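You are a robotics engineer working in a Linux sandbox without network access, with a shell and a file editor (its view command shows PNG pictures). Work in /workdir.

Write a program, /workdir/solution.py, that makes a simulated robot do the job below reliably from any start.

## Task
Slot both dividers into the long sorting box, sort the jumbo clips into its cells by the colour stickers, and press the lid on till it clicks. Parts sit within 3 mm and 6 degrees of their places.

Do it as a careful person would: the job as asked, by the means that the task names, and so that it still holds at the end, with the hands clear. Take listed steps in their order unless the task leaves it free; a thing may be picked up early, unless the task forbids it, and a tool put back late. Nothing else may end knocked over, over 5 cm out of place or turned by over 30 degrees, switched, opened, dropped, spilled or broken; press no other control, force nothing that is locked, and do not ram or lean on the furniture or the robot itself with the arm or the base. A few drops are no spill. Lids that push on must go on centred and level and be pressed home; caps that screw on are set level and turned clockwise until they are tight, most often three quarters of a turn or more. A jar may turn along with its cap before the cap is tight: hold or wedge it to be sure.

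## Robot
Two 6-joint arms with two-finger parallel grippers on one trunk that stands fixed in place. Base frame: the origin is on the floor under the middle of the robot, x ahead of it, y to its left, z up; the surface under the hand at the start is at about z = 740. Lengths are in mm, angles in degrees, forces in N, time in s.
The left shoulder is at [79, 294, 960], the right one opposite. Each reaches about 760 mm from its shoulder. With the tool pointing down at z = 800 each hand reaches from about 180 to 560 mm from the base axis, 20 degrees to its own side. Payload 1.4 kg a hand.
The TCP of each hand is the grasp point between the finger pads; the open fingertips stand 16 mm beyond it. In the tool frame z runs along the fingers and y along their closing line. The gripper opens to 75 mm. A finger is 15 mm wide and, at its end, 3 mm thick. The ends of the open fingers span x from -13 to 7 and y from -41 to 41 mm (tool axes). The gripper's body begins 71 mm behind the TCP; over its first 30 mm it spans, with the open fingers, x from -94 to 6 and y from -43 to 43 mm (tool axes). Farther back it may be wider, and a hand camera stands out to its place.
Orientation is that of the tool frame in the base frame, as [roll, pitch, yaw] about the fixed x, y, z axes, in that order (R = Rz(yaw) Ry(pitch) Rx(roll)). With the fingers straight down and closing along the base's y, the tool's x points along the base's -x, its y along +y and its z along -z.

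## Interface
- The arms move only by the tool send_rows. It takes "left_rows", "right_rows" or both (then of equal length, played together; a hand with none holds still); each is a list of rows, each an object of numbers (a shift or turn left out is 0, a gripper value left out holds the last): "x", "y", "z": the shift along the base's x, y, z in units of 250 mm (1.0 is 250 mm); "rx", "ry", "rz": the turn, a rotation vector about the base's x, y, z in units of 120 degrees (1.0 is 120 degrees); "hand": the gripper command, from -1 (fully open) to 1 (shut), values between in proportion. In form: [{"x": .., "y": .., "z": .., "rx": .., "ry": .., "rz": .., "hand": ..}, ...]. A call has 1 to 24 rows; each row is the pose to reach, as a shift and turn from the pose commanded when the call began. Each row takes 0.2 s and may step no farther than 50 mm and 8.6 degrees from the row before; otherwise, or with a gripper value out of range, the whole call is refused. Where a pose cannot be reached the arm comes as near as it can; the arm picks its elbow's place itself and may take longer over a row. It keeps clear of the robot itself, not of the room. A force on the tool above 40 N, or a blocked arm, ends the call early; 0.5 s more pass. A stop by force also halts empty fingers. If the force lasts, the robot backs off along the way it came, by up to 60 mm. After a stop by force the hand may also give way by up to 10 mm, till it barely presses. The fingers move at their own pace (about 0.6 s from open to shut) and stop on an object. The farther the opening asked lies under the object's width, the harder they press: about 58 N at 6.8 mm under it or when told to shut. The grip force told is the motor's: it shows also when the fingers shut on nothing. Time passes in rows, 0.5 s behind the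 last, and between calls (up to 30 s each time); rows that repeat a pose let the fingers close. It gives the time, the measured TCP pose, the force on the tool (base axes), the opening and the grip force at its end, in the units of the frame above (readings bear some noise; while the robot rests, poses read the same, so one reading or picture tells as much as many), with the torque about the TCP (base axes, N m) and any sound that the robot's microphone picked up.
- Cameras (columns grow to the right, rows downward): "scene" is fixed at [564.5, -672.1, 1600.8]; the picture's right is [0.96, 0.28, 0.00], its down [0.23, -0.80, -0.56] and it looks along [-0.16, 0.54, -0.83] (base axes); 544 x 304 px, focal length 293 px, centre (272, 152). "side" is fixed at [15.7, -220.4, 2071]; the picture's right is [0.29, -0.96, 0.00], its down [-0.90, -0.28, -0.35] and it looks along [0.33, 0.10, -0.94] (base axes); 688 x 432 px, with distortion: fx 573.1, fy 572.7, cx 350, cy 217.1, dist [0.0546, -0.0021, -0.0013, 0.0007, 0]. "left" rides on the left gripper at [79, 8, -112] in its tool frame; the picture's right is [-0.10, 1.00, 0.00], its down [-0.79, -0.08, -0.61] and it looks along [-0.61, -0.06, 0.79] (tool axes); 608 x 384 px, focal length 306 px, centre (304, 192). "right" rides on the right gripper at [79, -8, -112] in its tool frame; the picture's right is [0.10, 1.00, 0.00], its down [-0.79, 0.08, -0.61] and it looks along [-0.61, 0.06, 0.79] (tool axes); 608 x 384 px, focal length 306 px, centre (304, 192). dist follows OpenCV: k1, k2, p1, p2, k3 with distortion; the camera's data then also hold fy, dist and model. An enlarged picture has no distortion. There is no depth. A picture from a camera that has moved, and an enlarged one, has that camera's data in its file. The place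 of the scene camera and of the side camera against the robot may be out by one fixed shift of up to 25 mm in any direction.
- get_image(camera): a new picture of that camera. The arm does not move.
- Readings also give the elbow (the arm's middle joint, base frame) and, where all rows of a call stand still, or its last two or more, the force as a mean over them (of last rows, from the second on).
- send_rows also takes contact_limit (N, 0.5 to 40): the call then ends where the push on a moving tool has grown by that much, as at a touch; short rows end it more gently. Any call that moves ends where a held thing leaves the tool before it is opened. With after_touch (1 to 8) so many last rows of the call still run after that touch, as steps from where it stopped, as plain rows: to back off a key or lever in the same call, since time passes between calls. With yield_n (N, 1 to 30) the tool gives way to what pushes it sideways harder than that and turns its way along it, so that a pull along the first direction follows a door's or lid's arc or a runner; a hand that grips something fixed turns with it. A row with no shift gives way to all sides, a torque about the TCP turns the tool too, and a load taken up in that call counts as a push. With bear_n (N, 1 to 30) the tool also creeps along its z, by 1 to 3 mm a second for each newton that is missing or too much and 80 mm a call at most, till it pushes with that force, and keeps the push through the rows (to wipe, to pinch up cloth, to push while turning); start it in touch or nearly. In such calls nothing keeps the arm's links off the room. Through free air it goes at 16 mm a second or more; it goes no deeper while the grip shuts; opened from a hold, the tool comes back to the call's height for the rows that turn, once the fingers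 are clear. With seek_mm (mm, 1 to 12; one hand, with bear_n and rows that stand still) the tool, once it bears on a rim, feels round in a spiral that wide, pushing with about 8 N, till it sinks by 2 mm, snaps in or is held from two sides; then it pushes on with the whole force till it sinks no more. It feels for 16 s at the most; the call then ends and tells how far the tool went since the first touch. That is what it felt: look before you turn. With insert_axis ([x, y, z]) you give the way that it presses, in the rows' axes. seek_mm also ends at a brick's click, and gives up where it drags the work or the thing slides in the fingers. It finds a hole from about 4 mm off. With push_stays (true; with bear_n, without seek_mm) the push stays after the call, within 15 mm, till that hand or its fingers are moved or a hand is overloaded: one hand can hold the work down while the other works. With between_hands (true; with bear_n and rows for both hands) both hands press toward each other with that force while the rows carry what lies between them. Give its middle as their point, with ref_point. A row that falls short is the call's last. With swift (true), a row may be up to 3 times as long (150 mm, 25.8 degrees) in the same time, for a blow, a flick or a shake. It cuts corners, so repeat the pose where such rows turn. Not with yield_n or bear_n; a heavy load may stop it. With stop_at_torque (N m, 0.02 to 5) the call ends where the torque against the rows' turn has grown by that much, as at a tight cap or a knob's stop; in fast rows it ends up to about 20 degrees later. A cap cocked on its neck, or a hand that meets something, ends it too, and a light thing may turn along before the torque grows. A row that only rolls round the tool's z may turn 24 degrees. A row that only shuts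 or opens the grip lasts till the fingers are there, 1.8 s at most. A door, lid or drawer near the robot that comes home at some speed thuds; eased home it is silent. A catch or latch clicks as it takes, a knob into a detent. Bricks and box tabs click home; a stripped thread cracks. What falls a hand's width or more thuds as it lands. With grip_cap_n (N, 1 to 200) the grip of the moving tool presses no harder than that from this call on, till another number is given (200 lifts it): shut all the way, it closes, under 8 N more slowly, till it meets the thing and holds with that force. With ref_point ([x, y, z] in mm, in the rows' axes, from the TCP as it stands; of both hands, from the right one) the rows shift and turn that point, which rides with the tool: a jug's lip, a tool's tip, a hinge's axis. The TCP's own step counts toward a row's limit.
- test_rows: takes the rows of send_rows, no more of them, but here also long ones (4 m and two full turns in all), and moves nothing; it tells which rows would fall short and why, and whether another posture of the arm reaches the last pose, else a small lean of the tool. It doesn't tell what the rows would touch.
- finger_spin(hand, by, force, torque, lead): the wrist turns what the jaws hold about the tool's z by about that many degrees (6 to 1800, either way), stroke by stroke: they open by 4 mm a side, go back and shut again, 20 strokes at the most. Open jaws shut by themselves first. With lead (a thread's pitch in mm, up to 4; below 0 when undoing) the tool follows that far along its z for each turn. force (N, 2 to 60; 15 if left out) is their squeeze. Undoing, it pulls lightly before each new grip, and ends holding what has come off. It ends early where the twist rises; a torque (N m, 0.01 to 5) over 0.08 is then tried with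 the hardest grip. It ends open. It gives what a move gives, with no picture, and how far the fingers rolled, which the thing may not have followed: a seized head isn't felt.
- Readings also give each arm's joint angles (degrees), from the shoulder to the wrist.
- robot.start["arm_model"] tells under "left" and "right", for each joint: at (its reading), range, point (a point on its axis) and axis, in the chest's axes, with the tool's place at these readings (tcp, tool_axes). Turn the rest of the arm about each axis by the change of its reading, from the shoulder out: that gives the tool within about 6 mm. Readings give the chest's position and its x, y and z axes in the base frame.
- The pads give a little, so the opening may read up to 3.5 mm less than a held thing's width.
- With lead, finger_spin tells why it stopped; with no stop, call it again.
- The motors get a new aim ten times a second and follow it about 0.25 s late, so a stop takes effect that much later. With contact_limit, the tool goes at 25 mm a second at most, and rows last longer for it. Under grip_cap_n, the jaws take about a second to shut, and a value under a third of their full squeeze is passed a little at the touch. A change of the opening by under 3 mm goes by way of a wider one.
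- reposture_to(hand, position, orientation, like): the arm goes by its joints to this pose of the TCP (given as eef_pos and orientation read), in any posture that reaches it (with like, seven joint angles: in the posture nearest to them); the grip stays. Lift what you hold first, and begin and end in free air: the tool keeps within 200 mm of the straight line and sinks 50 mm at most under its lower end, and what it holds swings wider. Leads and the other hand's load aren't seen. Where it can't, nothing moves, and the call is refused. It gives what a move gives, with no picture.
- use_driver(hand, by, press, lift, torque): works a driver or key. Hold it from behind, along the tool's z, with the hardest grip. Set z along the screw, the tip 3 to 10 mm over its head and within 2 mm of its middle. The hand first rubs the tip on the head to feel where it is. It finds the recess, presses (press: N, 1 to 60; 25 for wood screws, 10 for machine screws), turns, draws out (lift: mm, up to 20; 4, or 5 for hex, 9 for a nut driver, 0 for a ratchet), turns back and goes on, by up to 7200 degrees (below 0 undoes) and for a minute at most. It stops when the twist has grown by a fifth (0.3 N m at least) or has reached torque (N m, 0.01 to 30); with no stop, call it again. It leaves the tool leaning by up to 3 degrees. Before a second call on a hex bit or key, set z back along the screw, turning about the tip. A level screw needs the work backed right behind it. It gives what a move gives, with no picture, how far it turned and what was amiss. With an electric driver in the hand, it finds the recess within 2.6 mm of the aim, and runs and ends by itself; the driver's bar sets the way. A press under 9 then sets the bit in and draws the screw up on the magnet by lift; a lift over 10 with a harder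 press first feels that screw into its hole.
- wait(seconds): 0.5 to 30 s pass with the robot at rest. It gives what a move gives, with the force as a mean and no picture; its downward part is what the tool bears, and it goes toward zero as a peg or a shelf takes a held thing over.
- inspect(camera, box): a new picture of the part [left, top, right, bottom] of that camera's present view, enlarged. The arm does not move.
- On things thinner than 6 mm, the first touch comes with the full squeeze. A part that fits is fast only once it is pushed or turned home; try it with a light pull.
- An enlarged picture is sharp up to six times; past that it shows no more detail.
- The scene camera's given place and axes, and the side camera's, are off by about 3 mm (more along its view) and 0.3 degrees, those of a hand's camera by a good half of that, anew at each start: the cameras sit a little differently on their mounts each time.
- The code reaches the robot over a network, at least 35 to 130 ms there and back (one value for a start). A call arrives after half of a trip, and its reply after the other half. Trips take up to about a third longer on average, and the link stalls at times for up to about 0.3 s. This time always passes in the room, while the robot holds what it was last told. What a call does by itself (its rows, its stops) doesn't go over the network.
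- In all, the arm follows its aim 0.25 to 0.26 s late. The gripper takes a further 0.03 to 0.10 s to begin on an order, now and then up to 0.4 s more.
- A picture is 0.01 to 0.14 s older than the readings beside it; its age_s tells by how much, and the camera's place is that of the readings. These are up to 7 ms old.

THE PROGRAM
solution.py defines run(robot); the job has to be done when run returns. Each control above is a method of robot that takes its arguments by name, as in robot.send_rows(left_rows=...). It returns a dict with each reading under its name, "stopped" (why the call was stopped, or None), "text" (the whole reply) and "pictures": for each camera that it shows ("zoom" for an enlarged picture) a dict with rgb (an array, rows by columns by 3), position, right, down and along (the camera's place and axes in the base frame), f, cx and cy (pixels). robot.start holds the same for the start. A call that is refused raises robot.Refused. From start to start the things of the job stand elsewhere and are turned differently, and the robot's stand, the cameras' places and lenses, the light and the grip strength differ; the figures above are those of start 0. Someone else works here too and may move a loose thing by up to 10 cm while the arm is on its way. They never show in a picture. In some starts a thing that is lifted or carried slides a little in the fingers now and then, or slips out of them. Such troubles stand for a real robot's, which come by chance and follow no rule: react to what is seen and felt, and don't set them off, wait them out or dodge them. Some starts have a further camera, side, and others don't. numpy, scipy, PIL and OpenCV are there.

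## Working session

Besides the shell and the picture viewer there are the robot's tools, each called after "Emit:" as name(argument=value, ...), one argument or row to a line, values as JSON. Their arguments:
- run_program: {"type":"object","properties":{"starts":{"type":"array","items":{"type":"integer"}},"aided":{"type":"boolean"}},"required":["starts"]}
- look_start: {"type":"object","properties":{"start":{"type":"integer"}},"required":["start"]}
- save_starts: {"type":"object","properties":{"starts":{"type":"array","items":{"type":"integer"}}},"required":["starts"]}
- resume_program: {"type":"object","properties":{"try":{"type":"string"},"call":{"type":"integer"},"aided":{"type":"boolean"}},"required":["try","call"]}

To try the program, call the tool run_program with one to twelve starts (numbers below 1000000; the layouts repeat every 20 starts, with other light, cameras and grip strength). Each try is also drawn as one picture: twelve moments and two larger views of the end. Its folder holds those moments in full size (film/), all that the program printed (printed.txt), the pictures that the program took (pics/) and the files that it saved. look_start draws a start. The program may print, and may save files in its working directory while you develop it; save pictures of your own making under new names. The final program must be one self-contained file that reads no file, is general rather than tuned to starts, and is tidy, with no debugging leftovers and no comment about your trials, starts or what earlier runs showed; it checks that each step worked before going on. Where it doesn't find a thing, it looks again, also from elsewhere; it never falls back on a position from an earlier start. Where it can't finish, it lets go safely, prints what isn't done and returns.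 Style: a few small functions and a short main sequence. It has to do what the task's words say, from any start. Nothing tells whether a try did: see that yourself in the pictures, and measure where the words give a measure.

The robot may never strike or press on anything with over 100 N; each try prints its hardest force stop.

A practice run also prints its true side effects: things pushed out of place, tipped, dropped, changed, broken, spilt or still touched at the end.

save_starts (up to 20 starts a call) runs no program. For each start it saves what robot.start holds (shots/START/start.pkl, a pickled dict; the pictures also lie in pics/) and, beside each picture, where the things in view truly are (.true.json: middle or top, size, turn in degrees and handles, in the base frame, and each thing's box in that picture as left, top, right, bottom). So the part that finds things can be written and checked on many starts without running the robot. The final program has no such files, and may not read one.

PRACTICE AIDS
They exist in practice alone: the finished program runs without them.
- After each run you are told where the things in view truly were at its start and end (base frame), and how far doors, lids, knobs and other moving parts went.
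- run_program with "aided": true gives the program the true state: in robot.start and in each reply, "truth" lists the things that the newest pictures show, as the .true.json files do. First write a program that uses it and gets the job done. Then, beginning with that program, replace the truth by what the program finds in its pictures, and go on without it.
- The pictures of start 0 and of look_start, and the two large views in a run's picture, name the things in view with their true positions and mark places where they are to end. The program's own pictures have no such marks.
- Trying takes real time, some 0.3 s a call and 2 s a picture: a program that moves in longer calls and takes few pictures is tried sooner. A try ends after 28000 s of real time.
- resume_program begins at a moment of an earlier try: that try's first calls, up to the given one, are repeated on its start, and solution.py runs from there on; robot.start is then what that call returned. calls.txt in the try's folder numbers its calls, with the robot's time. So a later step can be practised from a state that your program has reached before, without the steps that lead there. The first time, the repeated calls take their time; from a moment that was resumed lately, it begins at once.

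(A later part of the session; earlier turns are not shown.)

Emit:
run_program(
  starts=[162,166,175,161,171,164,178,169,179,165],
  aided=true,
)

```text
start 162: the program ran to its end; ended at 749 s after 570 calls; force stops 3, the hardest at 44 N; side effects: none; picture: runs/020_start162/film.png
truly, at the start (base frame, mm): long sorting box middle [273.0, -147.0, 750.0], turned 52.0 degrees; box divider middle [315.0, -279.0, 755.0], turned -85.0 degrees; box divider middle [319.0, -329.0, 755.0], turned -85.0 degrees; jumbo clip middle [204.0, 121.0, 751.0], turned -96.0 degrees; jumbo clip middle [251.0, 118.0, 751.0], turned -88.0 degrees; jumbo clip middle [249.0, 34.0, 751.0], turned 105.0 degrees; jumbo clip middle [293.0, 114.0, 751.0], turned -80.0 degrees; jumbo clip middle [291.0, 31.0, 751.0], turned 75.0 degrees; jumbo clip middle [339.0, 111.0, 751.0], turned 89.0 degrees; jumbo clip middle [339.0, 31.0, 751.0], turned -101.0 degrees; jumbo clip middle [386.0, 110.0, 751.0], turned -101.0 degrees; jumbo clip middle [381.0, 26.0, 751.0], turned -101.0 degrees; long box lid middle [273.0, -483.0, 744.0], turned 86.0 degrees; ribbed sorting mat middle [294.0, 73.0, 745.0], turned -92.0 degrees; slotted block middle [317.0, -304.0, 747.0], turned -85.0 degrees; sorting chart middle [573.0, -120.0, 873.0], turned -89.0 degrees
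truly, at the end (base frame, mm): long sorting box middle [267.0, -147.0, 750.0], turned 51.0 degrees; box divider middle [286.0, -124.0, 751.0], turned -129.0 degrees; box divider middle [249.0, -170.0, 751.0], turned 51.0 degrees; jumbo clip middle [307.0, -107.0, 744.0], turned -129.0 degrees; jumbo clip middle [246.0, -203.0, 744.0], turned 51.0 degrees; jumbo clip middle [257.0, -140.0, 749.0], turned -130.0 degrees; jumbo clip middle [275.0, -152.0, 743.0], turned 60.0 degrees; jumbo clip middle [298.0, -91.0, 744.0], turned -127.0 degrees; jumbo clip middle [314.0, -108.0, 743.0], turned 55.0 degrees; jumbo clip middle [271.0, -152.0, 744.0], turned 51.0 degrees; jumbo clip middle [259.0, -137.0, 743.0], turned -128.0 degrees; jumbo clip middle [242.0, -206.0, 743.0], turned -128.0 degrees; jumbo clip middle [297.0, -92.0, 743.0], turned -127.0 degrees; long box lid middle [267.0, -147.0, 758.0], turned -129.0 degrees; slotted block middle [317.0, -304.0, 747.0], turned -85.0 degrees; inner lead USB-A plug middle [570.0, -682.0, 754.0], turned 90.0 degrees
Not done: lid (the right arm was stopped: stopped in row 3 (right hand): the force on the tool passed its limit at 41 N (the readings are from after the stop); the commanded pose is now the measured one).

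start 166: the program ran to its end; ended at 1045 s after 819 calls; force stops 0; side effects: none; picture: runs/020_start166/film.png
truly, at the start (base frame, mm): long sorting box middle [516.0, -179.0, 750.0], turned -137.0 degrees; box divider middle [437.0, -327.0, 755.0], turned -113.0 degrees; box divider middle [418.0, -373.0, 755.0], turned -113.0 degrees; jumbo clip middle [416.0, 101.0, 751.0], turned -99.0 degrees; jumbo clip middle [411.0, 17.0, 751.0], turned 71.0 degrees; jumbo clip middle [463.0, 95.0, 751.0], turned -90.0 degrees; jumbo clip middle [456.0, 11.0, 751.0], turned 102.0 degrees; jumbo clip middle [505.0, 89.0, 751.0], turned -83.0 degrees; jumbo clip middle [498.0, 7.0, 751.0], turned 72.0 degrees; jumbo clip middle [550.0, 85.0, 751.0], turned 87.0 degrees; jumbo clip middle [546.0, 4.0, 751.0], turned -104.0 degrees; jumbo clip middle [597.0, 82.0, 751.0], turned -103.0 degrees; jumbo clip middle [589.0, -3.0, 751.0], turned -104.0 degrees; long box lid middle [577.0, -385.0, 744.0], turned -83.0 degrees; slotted block middle [428.0, -350.0, 747.0], turned -113.0 degrees; ribbed sorting mat middle [503.0, 49.0, 745.0], turned -95.0 degrees
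truly, at the end (base frame, mm): long sorting box middle [508.0, -171.0, 750.0], turned -137.0 degrees; box divider middle [487.0, -192.0, 751.0], turned -137.0 degrees; box divider middle [526.0, -155.0, 760.0], turned -141.0 degrees; jumbo clip middle [457.0, -205.0, 744.0], turned -136.0 degrees; jumbo clip middle [547.0, -124.0, 743.0], turned 46.0 degrees; jumbo clip middle [520.0, -186.0, 743.0], turned -137.0 degrees; jumbo clip middle [502.0, -168.0, 743.0], turned 43.0 degrees; jumbo clip middle [474.0, -222.0, 743.0], turned -128.0 degrees; jumbo clip middle [457.0, -207.0, 743.0], turned 36.0 degrees; jumbo clip middle [496.0, -159.0, 743.0], turned 43.0 degrees; jumbo clip middle [513.0, -179.0, 744.0], turned -137.0 degrees; jumbo clip middle [546.0, -122.0, 744.0], turned 41.0 degrees; jumbo clip middle [474.0, -222.0, 744.0], turned -135.0 degrees; long box lid middle [579.0, -385.0, 744.0], turned -83.0 degrees; slotted block middle [427.0, -351.0, 747.0], turned -113.0 degrees
Not done: lid (the right hand has no hold).

start 175: the program ran to its end; ended at 691 s after 557 calls; force stops 0; side effects: none; picture: runs/020_start175/film.png
truly, at the start (base frame, mm): long sorting box middle [518.0, -157.0, 750.0], turned 2.0 degrees; box divider middle [419.0, -344.0, 755.0], turned -84.0 degrees; box divider middle [424.0, -394.0, 755.0], turned -84.0 degrees; jumbo clip middle [407.0, 73.0, 751.0], turned -90.0 degrees; jumbo clip middle [414.0, -11.0, 751.0], turned 80.0 degrees; jumbo clip middle [453.0, 74.0, 751.0], turned -82.0 degrees; jumbo clip middle [460.0, -10.0, 751.0], turned 111.0 degrees; jumbo clip middle [496.0, 75.0, 751.0], turned -74.0 degrees; jumbo clip middle [502.0, -8.0, 751.0], turned 81.0 degrees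; jumbo clip middle [541.0, 77.0, 751.0], turned 96.0 degrees; jumbo clip middle [550.0, -3.0, 751.0], turned -95.0 degrees; jumbo clip middle [588.0, 81.0, 751.0], turned -95.0 degrees; jumbo clip middle [593.0, -3.0, 751.0], turned -95.0 degrees; long box lid middle [543.0, -464.0, 744.0], turned -68.0 degrees; slotted block middle [421.0, -369.0, 747.0], turned -84.0 degrees; ribbed sorting mat middle [500.0, 34.0, 745.0], turned -86.0 degrees
truly, at the end (base frame, mm): long sorting box middle [519.0, -165.0, 750.0], turned 4.0 degrees; box divider middle [549.0, -163.0, 751.0], turned 4.0 degrees; box divider middle [489.0, -167.0, 751.0], turned 4.0 degrees; jumbo clip middle [578.0, -171.0, 743.0], turned -176.0 degrees; jumbo clip middle [459.0, -175.0, 743.0], turned 3.0 degrees; jumbo clip middle [518.0, -153.0, 743.0], turned -176.0 degrees; jumbo clip middle [518.0, -176.0, 743.0], turned 3.0 degrees; jumbo clip middle [578.0, -150.0, 743.0], turned 178.0 degrees; jumbo clip middle [577.0, -174.0, 744.0], turned 3.0 degrees; jumbo clip middle [516.0, -173.0, 744.0], turned 10.0 degrees; jumbo clip middle [515.0, -154.0, 744.0], turned 175.0 degrees; jumbo clip middle [459.0, -183.0, 744.0], turned -169.0 degrees; jumbo clip middle [575.0, -150.0, 744.0], turned -177.0 degrees; long box lid middle [519.0, -165.0, 758.0], turned 4.0 degrees; slotted block middle [421.0, -367.0, 747.0], turned -84.0 degrees
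The dividers are in, the clips are sorted and the lid has clicked on.

start 161: the program ran to its end; ended at 804 s after 637 calls; force stops 0; side effects: jumbo box is still touched; picture: runs/020_start161/film.png
truly, at the start (base frame, mm): long sorting box middle [510.0, -255.0, 750.0], turned 34.0 degrees; box divider middle [379.0, -335.0, 755.0], turned -94.0 degrees; box divider middle [375.0, -385.0, 755.0], turned -94.0 degrees; jumbo clip middle [392.0, 37.0, 751.0], turned -87.0 degrees; jumbo clip middle [405.0, -46.0, 751.0], turned 84.0 degrees; jumbo clip middle [439.0, 42.0, 751.0], turned -78.0 degrees; jumbo clip middle [451.0, -42.0, 751.0], turned 114.0 degrees; jumbo clip middle [481.0, 45.0, 751.0], turned -71.0 degrees; jumbo clip middle [492.0, -37.0, 751.0], turned 84.0 degrees; jumbo clip middle [526.0, 50.0, 751.0], turned 99.0 degrees; jumbo clip middle [540.0, -30.0, 751.0], turned -92.0 degrees; jumbo clip middle [573.0, 57.0, 751.0], turned -91.0 degrees; jumbo clip middle [583.0, -27.0, 751.0], turned -91.0 degrees; long box lid middle [469.0, -531.0, 744.0], turned -121.0 degrees; slotted block middle [377.0, -360.0, 747.0], turned -94.0 degrees; ribbed sorting mat middle [488.0, 5.0, 745.0], turned -83.0 degrees
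truly, at the end (base frame, mm): long sorting box middle [160.0, -432.0, 930.0], turned -30.0 degrees; box divider middle [186.0, -447.0, 925.0], turned 150.0 degrees; box divider middle [135.0, -417.0, 936.0], turned 150.0 degrees; jumbo clip middle [204.0, -477.0, 911.0], turned 153.0 degrees; jumbo clip middle [103.0, -406.0, 933.0], turned -30.0 degrees; jumbo clip middle [168.0, -425.0, 922.0], turned 144.0 degrees; jumbo clip middle [155.0, -445.0, 922.0], turned -36.0 degrees; jumbo clip middle [219.0, -453.0, 912.0], turned 146.0 degrees; jumbo clip middle [205.0, -477.0, 912.0], turned -28.0 degrees; jumbo clip middle [157.0, -444.0, 923.0], turned -36.0 degrees; jumbo clip middle [169.0, -424.0, 924.0], turned 142.0 degrees; jumbo clip middle [98.0, -415.0, 933.0], turned 149.0 degrees; jumbo clip middle [219.0, -453.0, 913.0], turned 146.0 degrees; long box lid middle [469.0, -531.0, 744.0], turned -121.0 degrees; slotted block middle [377.0, -360.0, 747.0], turned -94.0 degrees
Not done: clips, lid (the right arm fell short).

start 171: the program ran to its end; ended at 762 s after 565 calls; force stops 0; side effects: none; picture: runs/020_start171/film.png
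truly, at the start (base frame, mm): long sorting box middle [449.0, -132.0, 750.0], turned 109.0 degrees; box divider middle [360.0, -302.0, 755.0], turned -84.0 degrees; box divider middle [365.0, -351.0, 755.0], turned -84.0 degrees; jumbo clip middle [373.0, 154.0, 751.0], turned -94.0 degrees; jumbo clip middle [376.0, 69.0, 751.0], turned 77.0 degrees; jumbo clip middle [420.0, 153.0, 751.0], turned -85.0 degrees; jumbo clip middle [421.0, 68.0, 751.0], turned 107.0 degrees; jumbo clip middle [462.0, 150.0, 751.0], turned -78.0 degrees; jumbo clip middle [463.0, 68.0, 751.0], turned 77.0 degrees; jumbo clip middle [508.0, 150.0, 751.0], turned 92.0 degrees; jumbo clip middle [511.0, 69.0, 751.0], turned -99.0 degrees; jumbo clip middle [555.0, 151.0, 751.0], turned -98.0 degrees; jumbo clip middle [554.0, 67.0, 751.0], turned -98.0 degrees; long box lid middle [457.0, -361.0, 744.0], turned 83.0 degrees; ribbed sorting mat middle [464.0, 110.0, 745.0], turned -90.0 degrees; slotted block middle [362.0, -326.0, 747.0], turned -84.0 degrees
truly, at the end (base frame, mm): long sorting box middle [443.0, -134.0, 750.0], turned 107.0 degrees; box divider middle [434.0, -105.0, 751.0], turned -74.0 degrees; box divider middle [451.0, -163.0, 751.0], turned -73.0 degrees; jumbo clip middle [437.0, -75.0, 744.0], turned -69.0 degrees; jumbo clip middle [474.0, -185.0, 743.0], turned -73.0 degrees; jumbo clip middle [430.0, -137.0, 743.0], turned -74.0 degrees; jumbo clip middle [450.0, -132.0, 743.0], turned 105.0 degrees; jumbo clip middle [414.0, -80.0, 743.0], turned -72.0 degrees; jumbo clip middle [437.0, -76.0, 743.0], turned 108.0 degrees; jumbo clip middle [461.0, -130.0, 743.0], turned 107.0 degrees; jumbo clip middle [430.0, -137.0, 744.0], turned -75.0 degrees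; jumbo clip middle [467.0, -191.0, 744.0], turned -73.0 degrees; jumbo clip middle [414.0, -83.0, 744.0], turned -73.0 degrees; long box lid middle [443.0, -134.0, 758.0], turned -73.0 degrees; slotted block middle [362.0, -325.0, 747.0], turned -84.0 degrees
The dividers are in, the clips are sorted and the lid has clicked on.

start 164: the program ran to its end; ended at 621 s after 497 calls; force stops 0; side effects: none; picture: runs/020_start164/film.png
truly, at the start (base frame, mm): long sorting box middle [443.0, -108.0, 750.0], turned 155.0 degrees; box divider middle [448.0, -212.0, 755.0], turned -93.0 degrees; box divider middle [445.0, -262.0, 755.0], turned -93.0 degrees; jumbo clip middle [370.0, 169.0, 751.0], turned -92.0 degrees; jumbo clip middle [375.0, 85.0, 751.0], turned 78.0 degrees; jumbo clip middle [416.0, 169.0, 751.0], turned -84.0 degrees; jumbo clip middle [420.0, 85.0, 751.0], turned 109.0 degrees; jumbo clip middle [459.0, 168.0, 751.0], turned -76.0 degrees; jumbo clip middle [462.0, 86.0, 751.0], turned 79.0 degrees; jumbo clip middle [504.0, 169.0, 751.0], turned 94.0 degrees; jumbo clip middle [510.0, 89.0, 751.0], turned -97.0 degrees; jumbo clip middle [552.0, 172.0, 751.0], turned -97.0 degrees; jumbo clip middle [553.0, 87.0, 751.0], turned -97.0 degrees; long box lid middle [605.0, -381.0, 744.0], turned 0.0 degrees; ribbed sorting mat middle [462.0, 128.0, 745.0], turned -88.0 degrees; slotted block middle [447.0, -237.0, 747.0], turned -93.0 degrees
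truly, at the end (base frame, mm): long sorting box middle [440.0, -112.0, 750.0], turned 155.0 degrees; box divider middle [413.0, -99.0, 751.0], turned 155.0 degrees; box divider middle [467.0, -125.0, 751.0], turned -25.0 degrees; jumbo clip middle [391.0, -77.0, 744.0], turned -25.0 degrees; jumbo clip middle [500.0, -123.0, 743.0], turned -23.0 degrees; jumbo clip middle [433.0, -122.0, 743.0], turned -39.0 degrees; jumbo clip middle [442.0, -102.0, 743.0], turned -26.0 degrees; jumbo clip middle [377.0, -98.0, 743.0], turned -31.0 degrees; jumbo clip middle [389.0, -76.0, 743.0], turned 154.0 degrees; jumbo clip middle [445.0, -99.0, 744.0], turned 161.0 degrees; jumbo clip middle [431.0, -123.0, 744.0], turned -25.0 degrees; jumbo clip middle [497.0, -121.0, 744.0], turned 157.0 degrees; jumbo clip middle [380.0, -99.0, 744.0], turned 156.0 degrees; long box lid middle [440.0, -112.0, 758.0], turned -25.0 degrees; slotted block middle [446.0, -238.0, 747.0], turned -93.0 degrees
The dividers are in, the clips are sorted and the lid has clicked on.

start 178: the program ran to its end; ended at 655 s after 495 calls; force stops 0; side effects: none; picture: runs/020_start178/film.png
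truly, at the start (base frame, mm): long sorting box middle [507.0, -144.0, 750.0], turned -70.0 degrees; box divider middle [425.0, -289.0, 755.0], turned -98.0 degrees; box divider middle [418.0, -338.0, 755.0], turned -98.0 degrees; jumbo clip middle [356.0, 137.0, 751.0], turned -98.0 degrees; jumbo clip middle [352.0, 52.0, 751.0], turned 72.0 degrees; jumbo clip middle [403.0, 132.0, 751.0], turned -90.0 degrees; jumbo clip middle [397.0, 47.0, 751.0], turned 103.0 degrees; jumbo clip middle [445.0, 126.0, 751.0], turned -83.0 degrees; jumbo clip middle [439.0, 43.0, 751.0], turned 73.0 degrees; jumbo clip middle [490.0, 122.0, 751.0], turned 87.0 degrees; jumbo clip middle [487.0, 41.0, 751.0], turned -103.0 degrees; jumbo clip middle [538.0, 119.0, 751.0], turned -103.0 degrees; jumbo clip middle [530.0, 35.0, 751.0], turned -103.0 degrees; long box lid middle [518.0, -396.0, 744.0], turned -83.0 degrees; ribbed sorting mat middle [444.0, 85.0, 745.0], turned -94.0 degrees; slotted block middle [422.0, -313.0, 747.0], turned -98.0 degrees
truly, at the end (base frame, mm): long sorting box middle [483.0, -129.0, 750.0], turned -71.0 degrees; box divider middle [493.0, -158.0, 751.0], turned 109.0 degrees; box divider middle [473.0, -101.0, 751.0], turned -71.0 degrees; jumbo clip middle [494.0, -192.0, 744.0], turned 111.0 degrees; jumbo clip middle [456.0, -80.0, 743.0], turned 98.0 degrees; jumbo clip middle [499.0, -128.0, 744.0], turned -75.0 degrees; jumbo clip middle [473.0, -132.0, 743.0], turned -71.0 degrees; jumbo clip middle [517.0, -185.0, 743.0], turned 120.0 degrees; jumbo clip middle [495.0, -188.0, 743.0], turned -70.0 degrees; jumbo clip middle [473.0, -136.0, 744.0], turned 108.0 degrees; jumbo clip middle [498.0, -128.0, 743.0], turned -81.0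 degrees; jumbo clip middle [454.0, -77.0, 744.0], turned 108.0 degrees; jumbo clip middle [516.0, -184.0, 744.0], turned 94.0 degrees; long box lid middle [483.0, -129.0, 758.0], turned 109.0 degrees; slotted block middle [422.0, -313.0, 747.0], turned -98.0 degrees
The dividers are in, the clips are sorted and the lid has clicked on.

start 169: the program ran to its end; ended at 696 s after 524 calls; force stops 0; side effects: none; picture: runs/020_start169/film.png
truly, at the start (base frame, mm): long sorting box middle [403.0, -57.0, 750.0], turned 85.0 degrees; box divider middle [299.0, -201.0, 755.0], turned -85.0 degrees; box divider middle [304.0, -251.0, 755.0], turned -85.0 degrees; jumbo clip middle [260.0, 250.0, 751.0], turned -98.0 degrees; jumbo clip middle [255.0, 165.0, 751.0], turned 72.0 degrees; jumbo clip middle [306.0, 245.0, 751.0], turned -90.0 degrees; jumbo clip middle [300.0, 160.0, 751.0], turned 103.0 degrees; jumbo clip middle [348.0, 239.0, 751.0], turned -83.0 degrees; jumbo clip middle [342.0, 156.0, 751.0], turned 73.0 degrees; jumbo clip middle [393.0, 235.0, 751.0], turned 87.0 degrees; jumbo clip middle [390.0, 154.0, 751.0], turned -103.0 degrees; jumbo clip middle [441.0, 232.0, 751.0], turned -103.0 degrees; jumbo clip middle [433.0, 148.0, 751.0], turned -103.0 degrees; long box lid middle [405.0, -313.0, 744.0], turned -74.0 degrees; ribbed sorting mat middle [347.0, 198.0, 745.0], turned -95.0 degrees; slotted block middle [301.0, -225.0, 747.0], turned -85.0 degrees
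truly, at the end (base frame, mm): long sorting box middle [396.0, -55.0, 750.0], turned 88.0 degrees; box divider middle [398.0, -25.0, 751.0], turned -92.0 degrees; box divider middle [396.0, -85.0, 751.0], turned 88.0 degrees; jumbo clip middle [417.0, 5.0, 744.0], turned 87.0 degrees; jumbo clip middle [407.0, -113.0, 743.0], turned 88.0 degrees; jumbo clip middle [390.0, -51.0, 744.0], turned -92.0 degrees; jumbo clip middle [411.0, -57.0, 743.0], turned 88.0 degrees; jumbo clip middle [386.0, 6.0, 754.0], turned -92.0 degrees; jumbo clip middle [408.0, 2.0, 743.0], turned 87.0 degrees; jumbo clip middle [408.0, -53.0, 744.0], turned 88.0 degrees; jumbo clip middle [387.0, -51.0, 743.0], turned -86.0 degrees; jumbo clip middle [408.0, -117.0, 744.0], turned 88.0 degrees; jumbo clip middle [386.0, 5.0, 747.0], turned -92.0 degrees; long box lid middle [396.0, -55.0, 758.0], turned 88.0 degrees; slotted block middle [301.0, -225.0, 747.0], turned -85.0 degrees; ribbed sorting mat middle [347.0, 198.0, 745.0], turned -95.0 degrees
The dividers are in, the clips are sorted and the lid has clicked on.

start 179: the program ran to its end; ended at 651 s after 493 calls; force stops 0; side effects: none; picture: runs/020_start179/film.png
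truly, at the start (base frame, mm): long sorting box middle [328.0, -114.0, 750.0], turned 171.0 degrees; box divider middle [265.0, -274.0, 755.0], turned -66.0 degrees; box divider middle [285.0, -320.0, 755.0], turned -66.0 degrees; jumbo clip middle [255.0, 170.0, 751.0], turned -88.0 degrees; jumbo clip middle [267.0, 86.0, 751.0], turned 83.0 degrees; jumbo clip middle [302.0, 173.0, 751.0], turned -79.0 degrees; jumbo clip middle [312.0, 90.0, 751.0], turned 113.0 degrees; jumbo clip middle [344.0, 176.0, 751.0], turned -72.0 degrees; jumbo clip middle [354.0, 93.0, 751.0], turned 83.0 degrees; jumbo clip middle [389.0, 180.0, 751.0], turned 98.0 degrees; jumbo clip middle [401.0, 100.0, 751.0], turned -93.0 degrees; jumbo clip middle [437.0, 186.0, 751.0], turned -92.0 degrees; jumbo clip middle [444.0, 101.0, 751.0], turned -92.0 degrees; long box lid middle [393.0, -299.0, 744.0], turned 89.0 degrees; ribbed sorting mat middle [351.0, 135.0, 745.0], turned -84.0 degrees; slotted block middle [275.0, -296.0, 747.0], turned -66.0 degrees
truly, at the end (base frame, mm): long sorting box middle [334.0, -109.0, 750.0], turned 171.0 degrees; box divider middle [305.0, -105.0, 751.0], turned -9.0 degrees; box divider middle [363.0, -114.0, 751.0], turned -9.0 degrees; jumbo clip middle [275.0, -89.0, 744.0], turned -8.0 degrees; jumbo clip middle [392.0, -108.0, 743.0], turned -1.0 degrees; jumbo clip middle [331.0, -127.0, 743.0], turned -9.0 degrees; jumbo clip middle [335.0, -94.0, 743.0], turned -7.0 degrees; jumbo clip middle [271.0, -113.0, 743.0], turned -9.0 degrees; jumbo clip middle [274.0, -91.0, 743.0], turned -9.0 degrees; jumbo clip middle [333.0, -90.0, 744.0], turned 171.0 degrees; jumbo clip middle [331.0, -116.0, 743.0], turned -10.0 degrees; jumbo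 clip middle [391.0, -107.0, 744.0], turned -9.0 degrees; jumbo clip middle [274.0, -112.0, 744.0], turned -16.0 degrees; long box lid middle [334.0, -109.0, 758.0], turned -9.0 degrees; slotted block middle [275.0, -296.0, 747.0], turned -66.0 degrees; ribbed sorting mat middle [351.0, 135.0, 745.0], turned -84.0 degrees
The dividers are in, the clips are sorted and the lid has clicked on.

start 165: the program ran to its end; ended at 581 s after 467 calls; force stops 0; side effects: none; picture: runs/020_start165/film.png
truly, at the start (base frame, mm): long sorting box middle [424.0, -188.0, 750.0], turned 3.0 degrees; box divider middle [384.0, -321.0, 755.0], turned -65.0 degrees; box divider middle [404.0, -366.0, 755.0], turned -65.0 degrees; jumbo clip middle [351.0, 77.0, 751.0], turned -85.0 degrees; jumbo clip middle [366.0, -6.0, 751.0], turned 85.0 degrees; jumbo clip middle [397.0, 82.0, 751.0], turned -77.0 degrees; jumbo clip middle [411.0, -1.0, 751.0], turned 116.0 degrees; jumbo clip middle [439.0, 87.0, 751.0], turned -69.0 degrees; jumbo clip middle [453.0, 5.0, 751.0], turned 86.0 degrees; jumbo clip middle [484.0, 93.0, 751.0], turned 101.0 degrees; jumbo clip middle [500.0, 13.0, 751.0], turned -90.0 degrees; jumbo clip middle [531.0, 101.0, 751.0], turned -90.0 degrees; jumbo clip middle [543.0, 17.0, 751.0], turned -90.0 degrees; long box lid middle [519.0, -404.0, 744.0], turned -98.0 degrees; slotted block middle [394.0, -343.0, 747.0], turned -65.0 degrees; ribbed sorting mat middle [447.0, 47.0, 745.0], turned -81.0 degrees
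truly, at the end (base frame, mm): long sorting box middle [425.0, -194.0, 750.0], turned 3.0 degrees; box divider middle [455.0, -192.0, 751.0], turned 3.0 degrees; box divider middle [395.0, -196.0, 751.0], turned 3.0 degrees; jumbo clip middle [485.0, -207.0, 743.0], turned -171.0 degrees; jumbo clip middle [365.0, -209.0, 743.0], turned 17.0 degrees; jumbo clip middle [426.0, -185.0, 743.0], turned -176.0 degrees; jumbo clip middle [424.0, -206.0, 743.0], turned 3.0 degrees; jumbo clip middle [486.0, -180.0, 743.0], turned 170.0 degrees; jumbo clip middle [490.0, -209.0, 744.0], turned 3.0 degrees; jumbo clip middle [425.0, -206.0, 744.0], turned 4.0 degrees; jumbo clip middle [426.0, -188.0, 744.0], turned -177.0 degrees; jumbo clip middle [365.0, -207.0, 744.0], turned 176.0 degrees; jumbo clip middle [481.0, -176.0, 744.0], turned 176.0 degrees; long box lid middle [425.0, -194.0, 758.0], turned 3.0 degrees; slotted block middle [393.0, -342.0, 747.0], turned -65.0 degrees
The dividers are in, the clips are sorted and the lid has clicked on.
```

```bash
cd /workdir && ls && wc -l src/*.py
```

```text
pics
runs
shots
solution.py
src
start0
tmp
tools
  240 src/a_core.py
  216 src/b_arm.py
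  103 src/c_things.py
   65 src/d_moves.py
  120 src/e_bench.py
  455 src/f_steps.py
 1199 total
```

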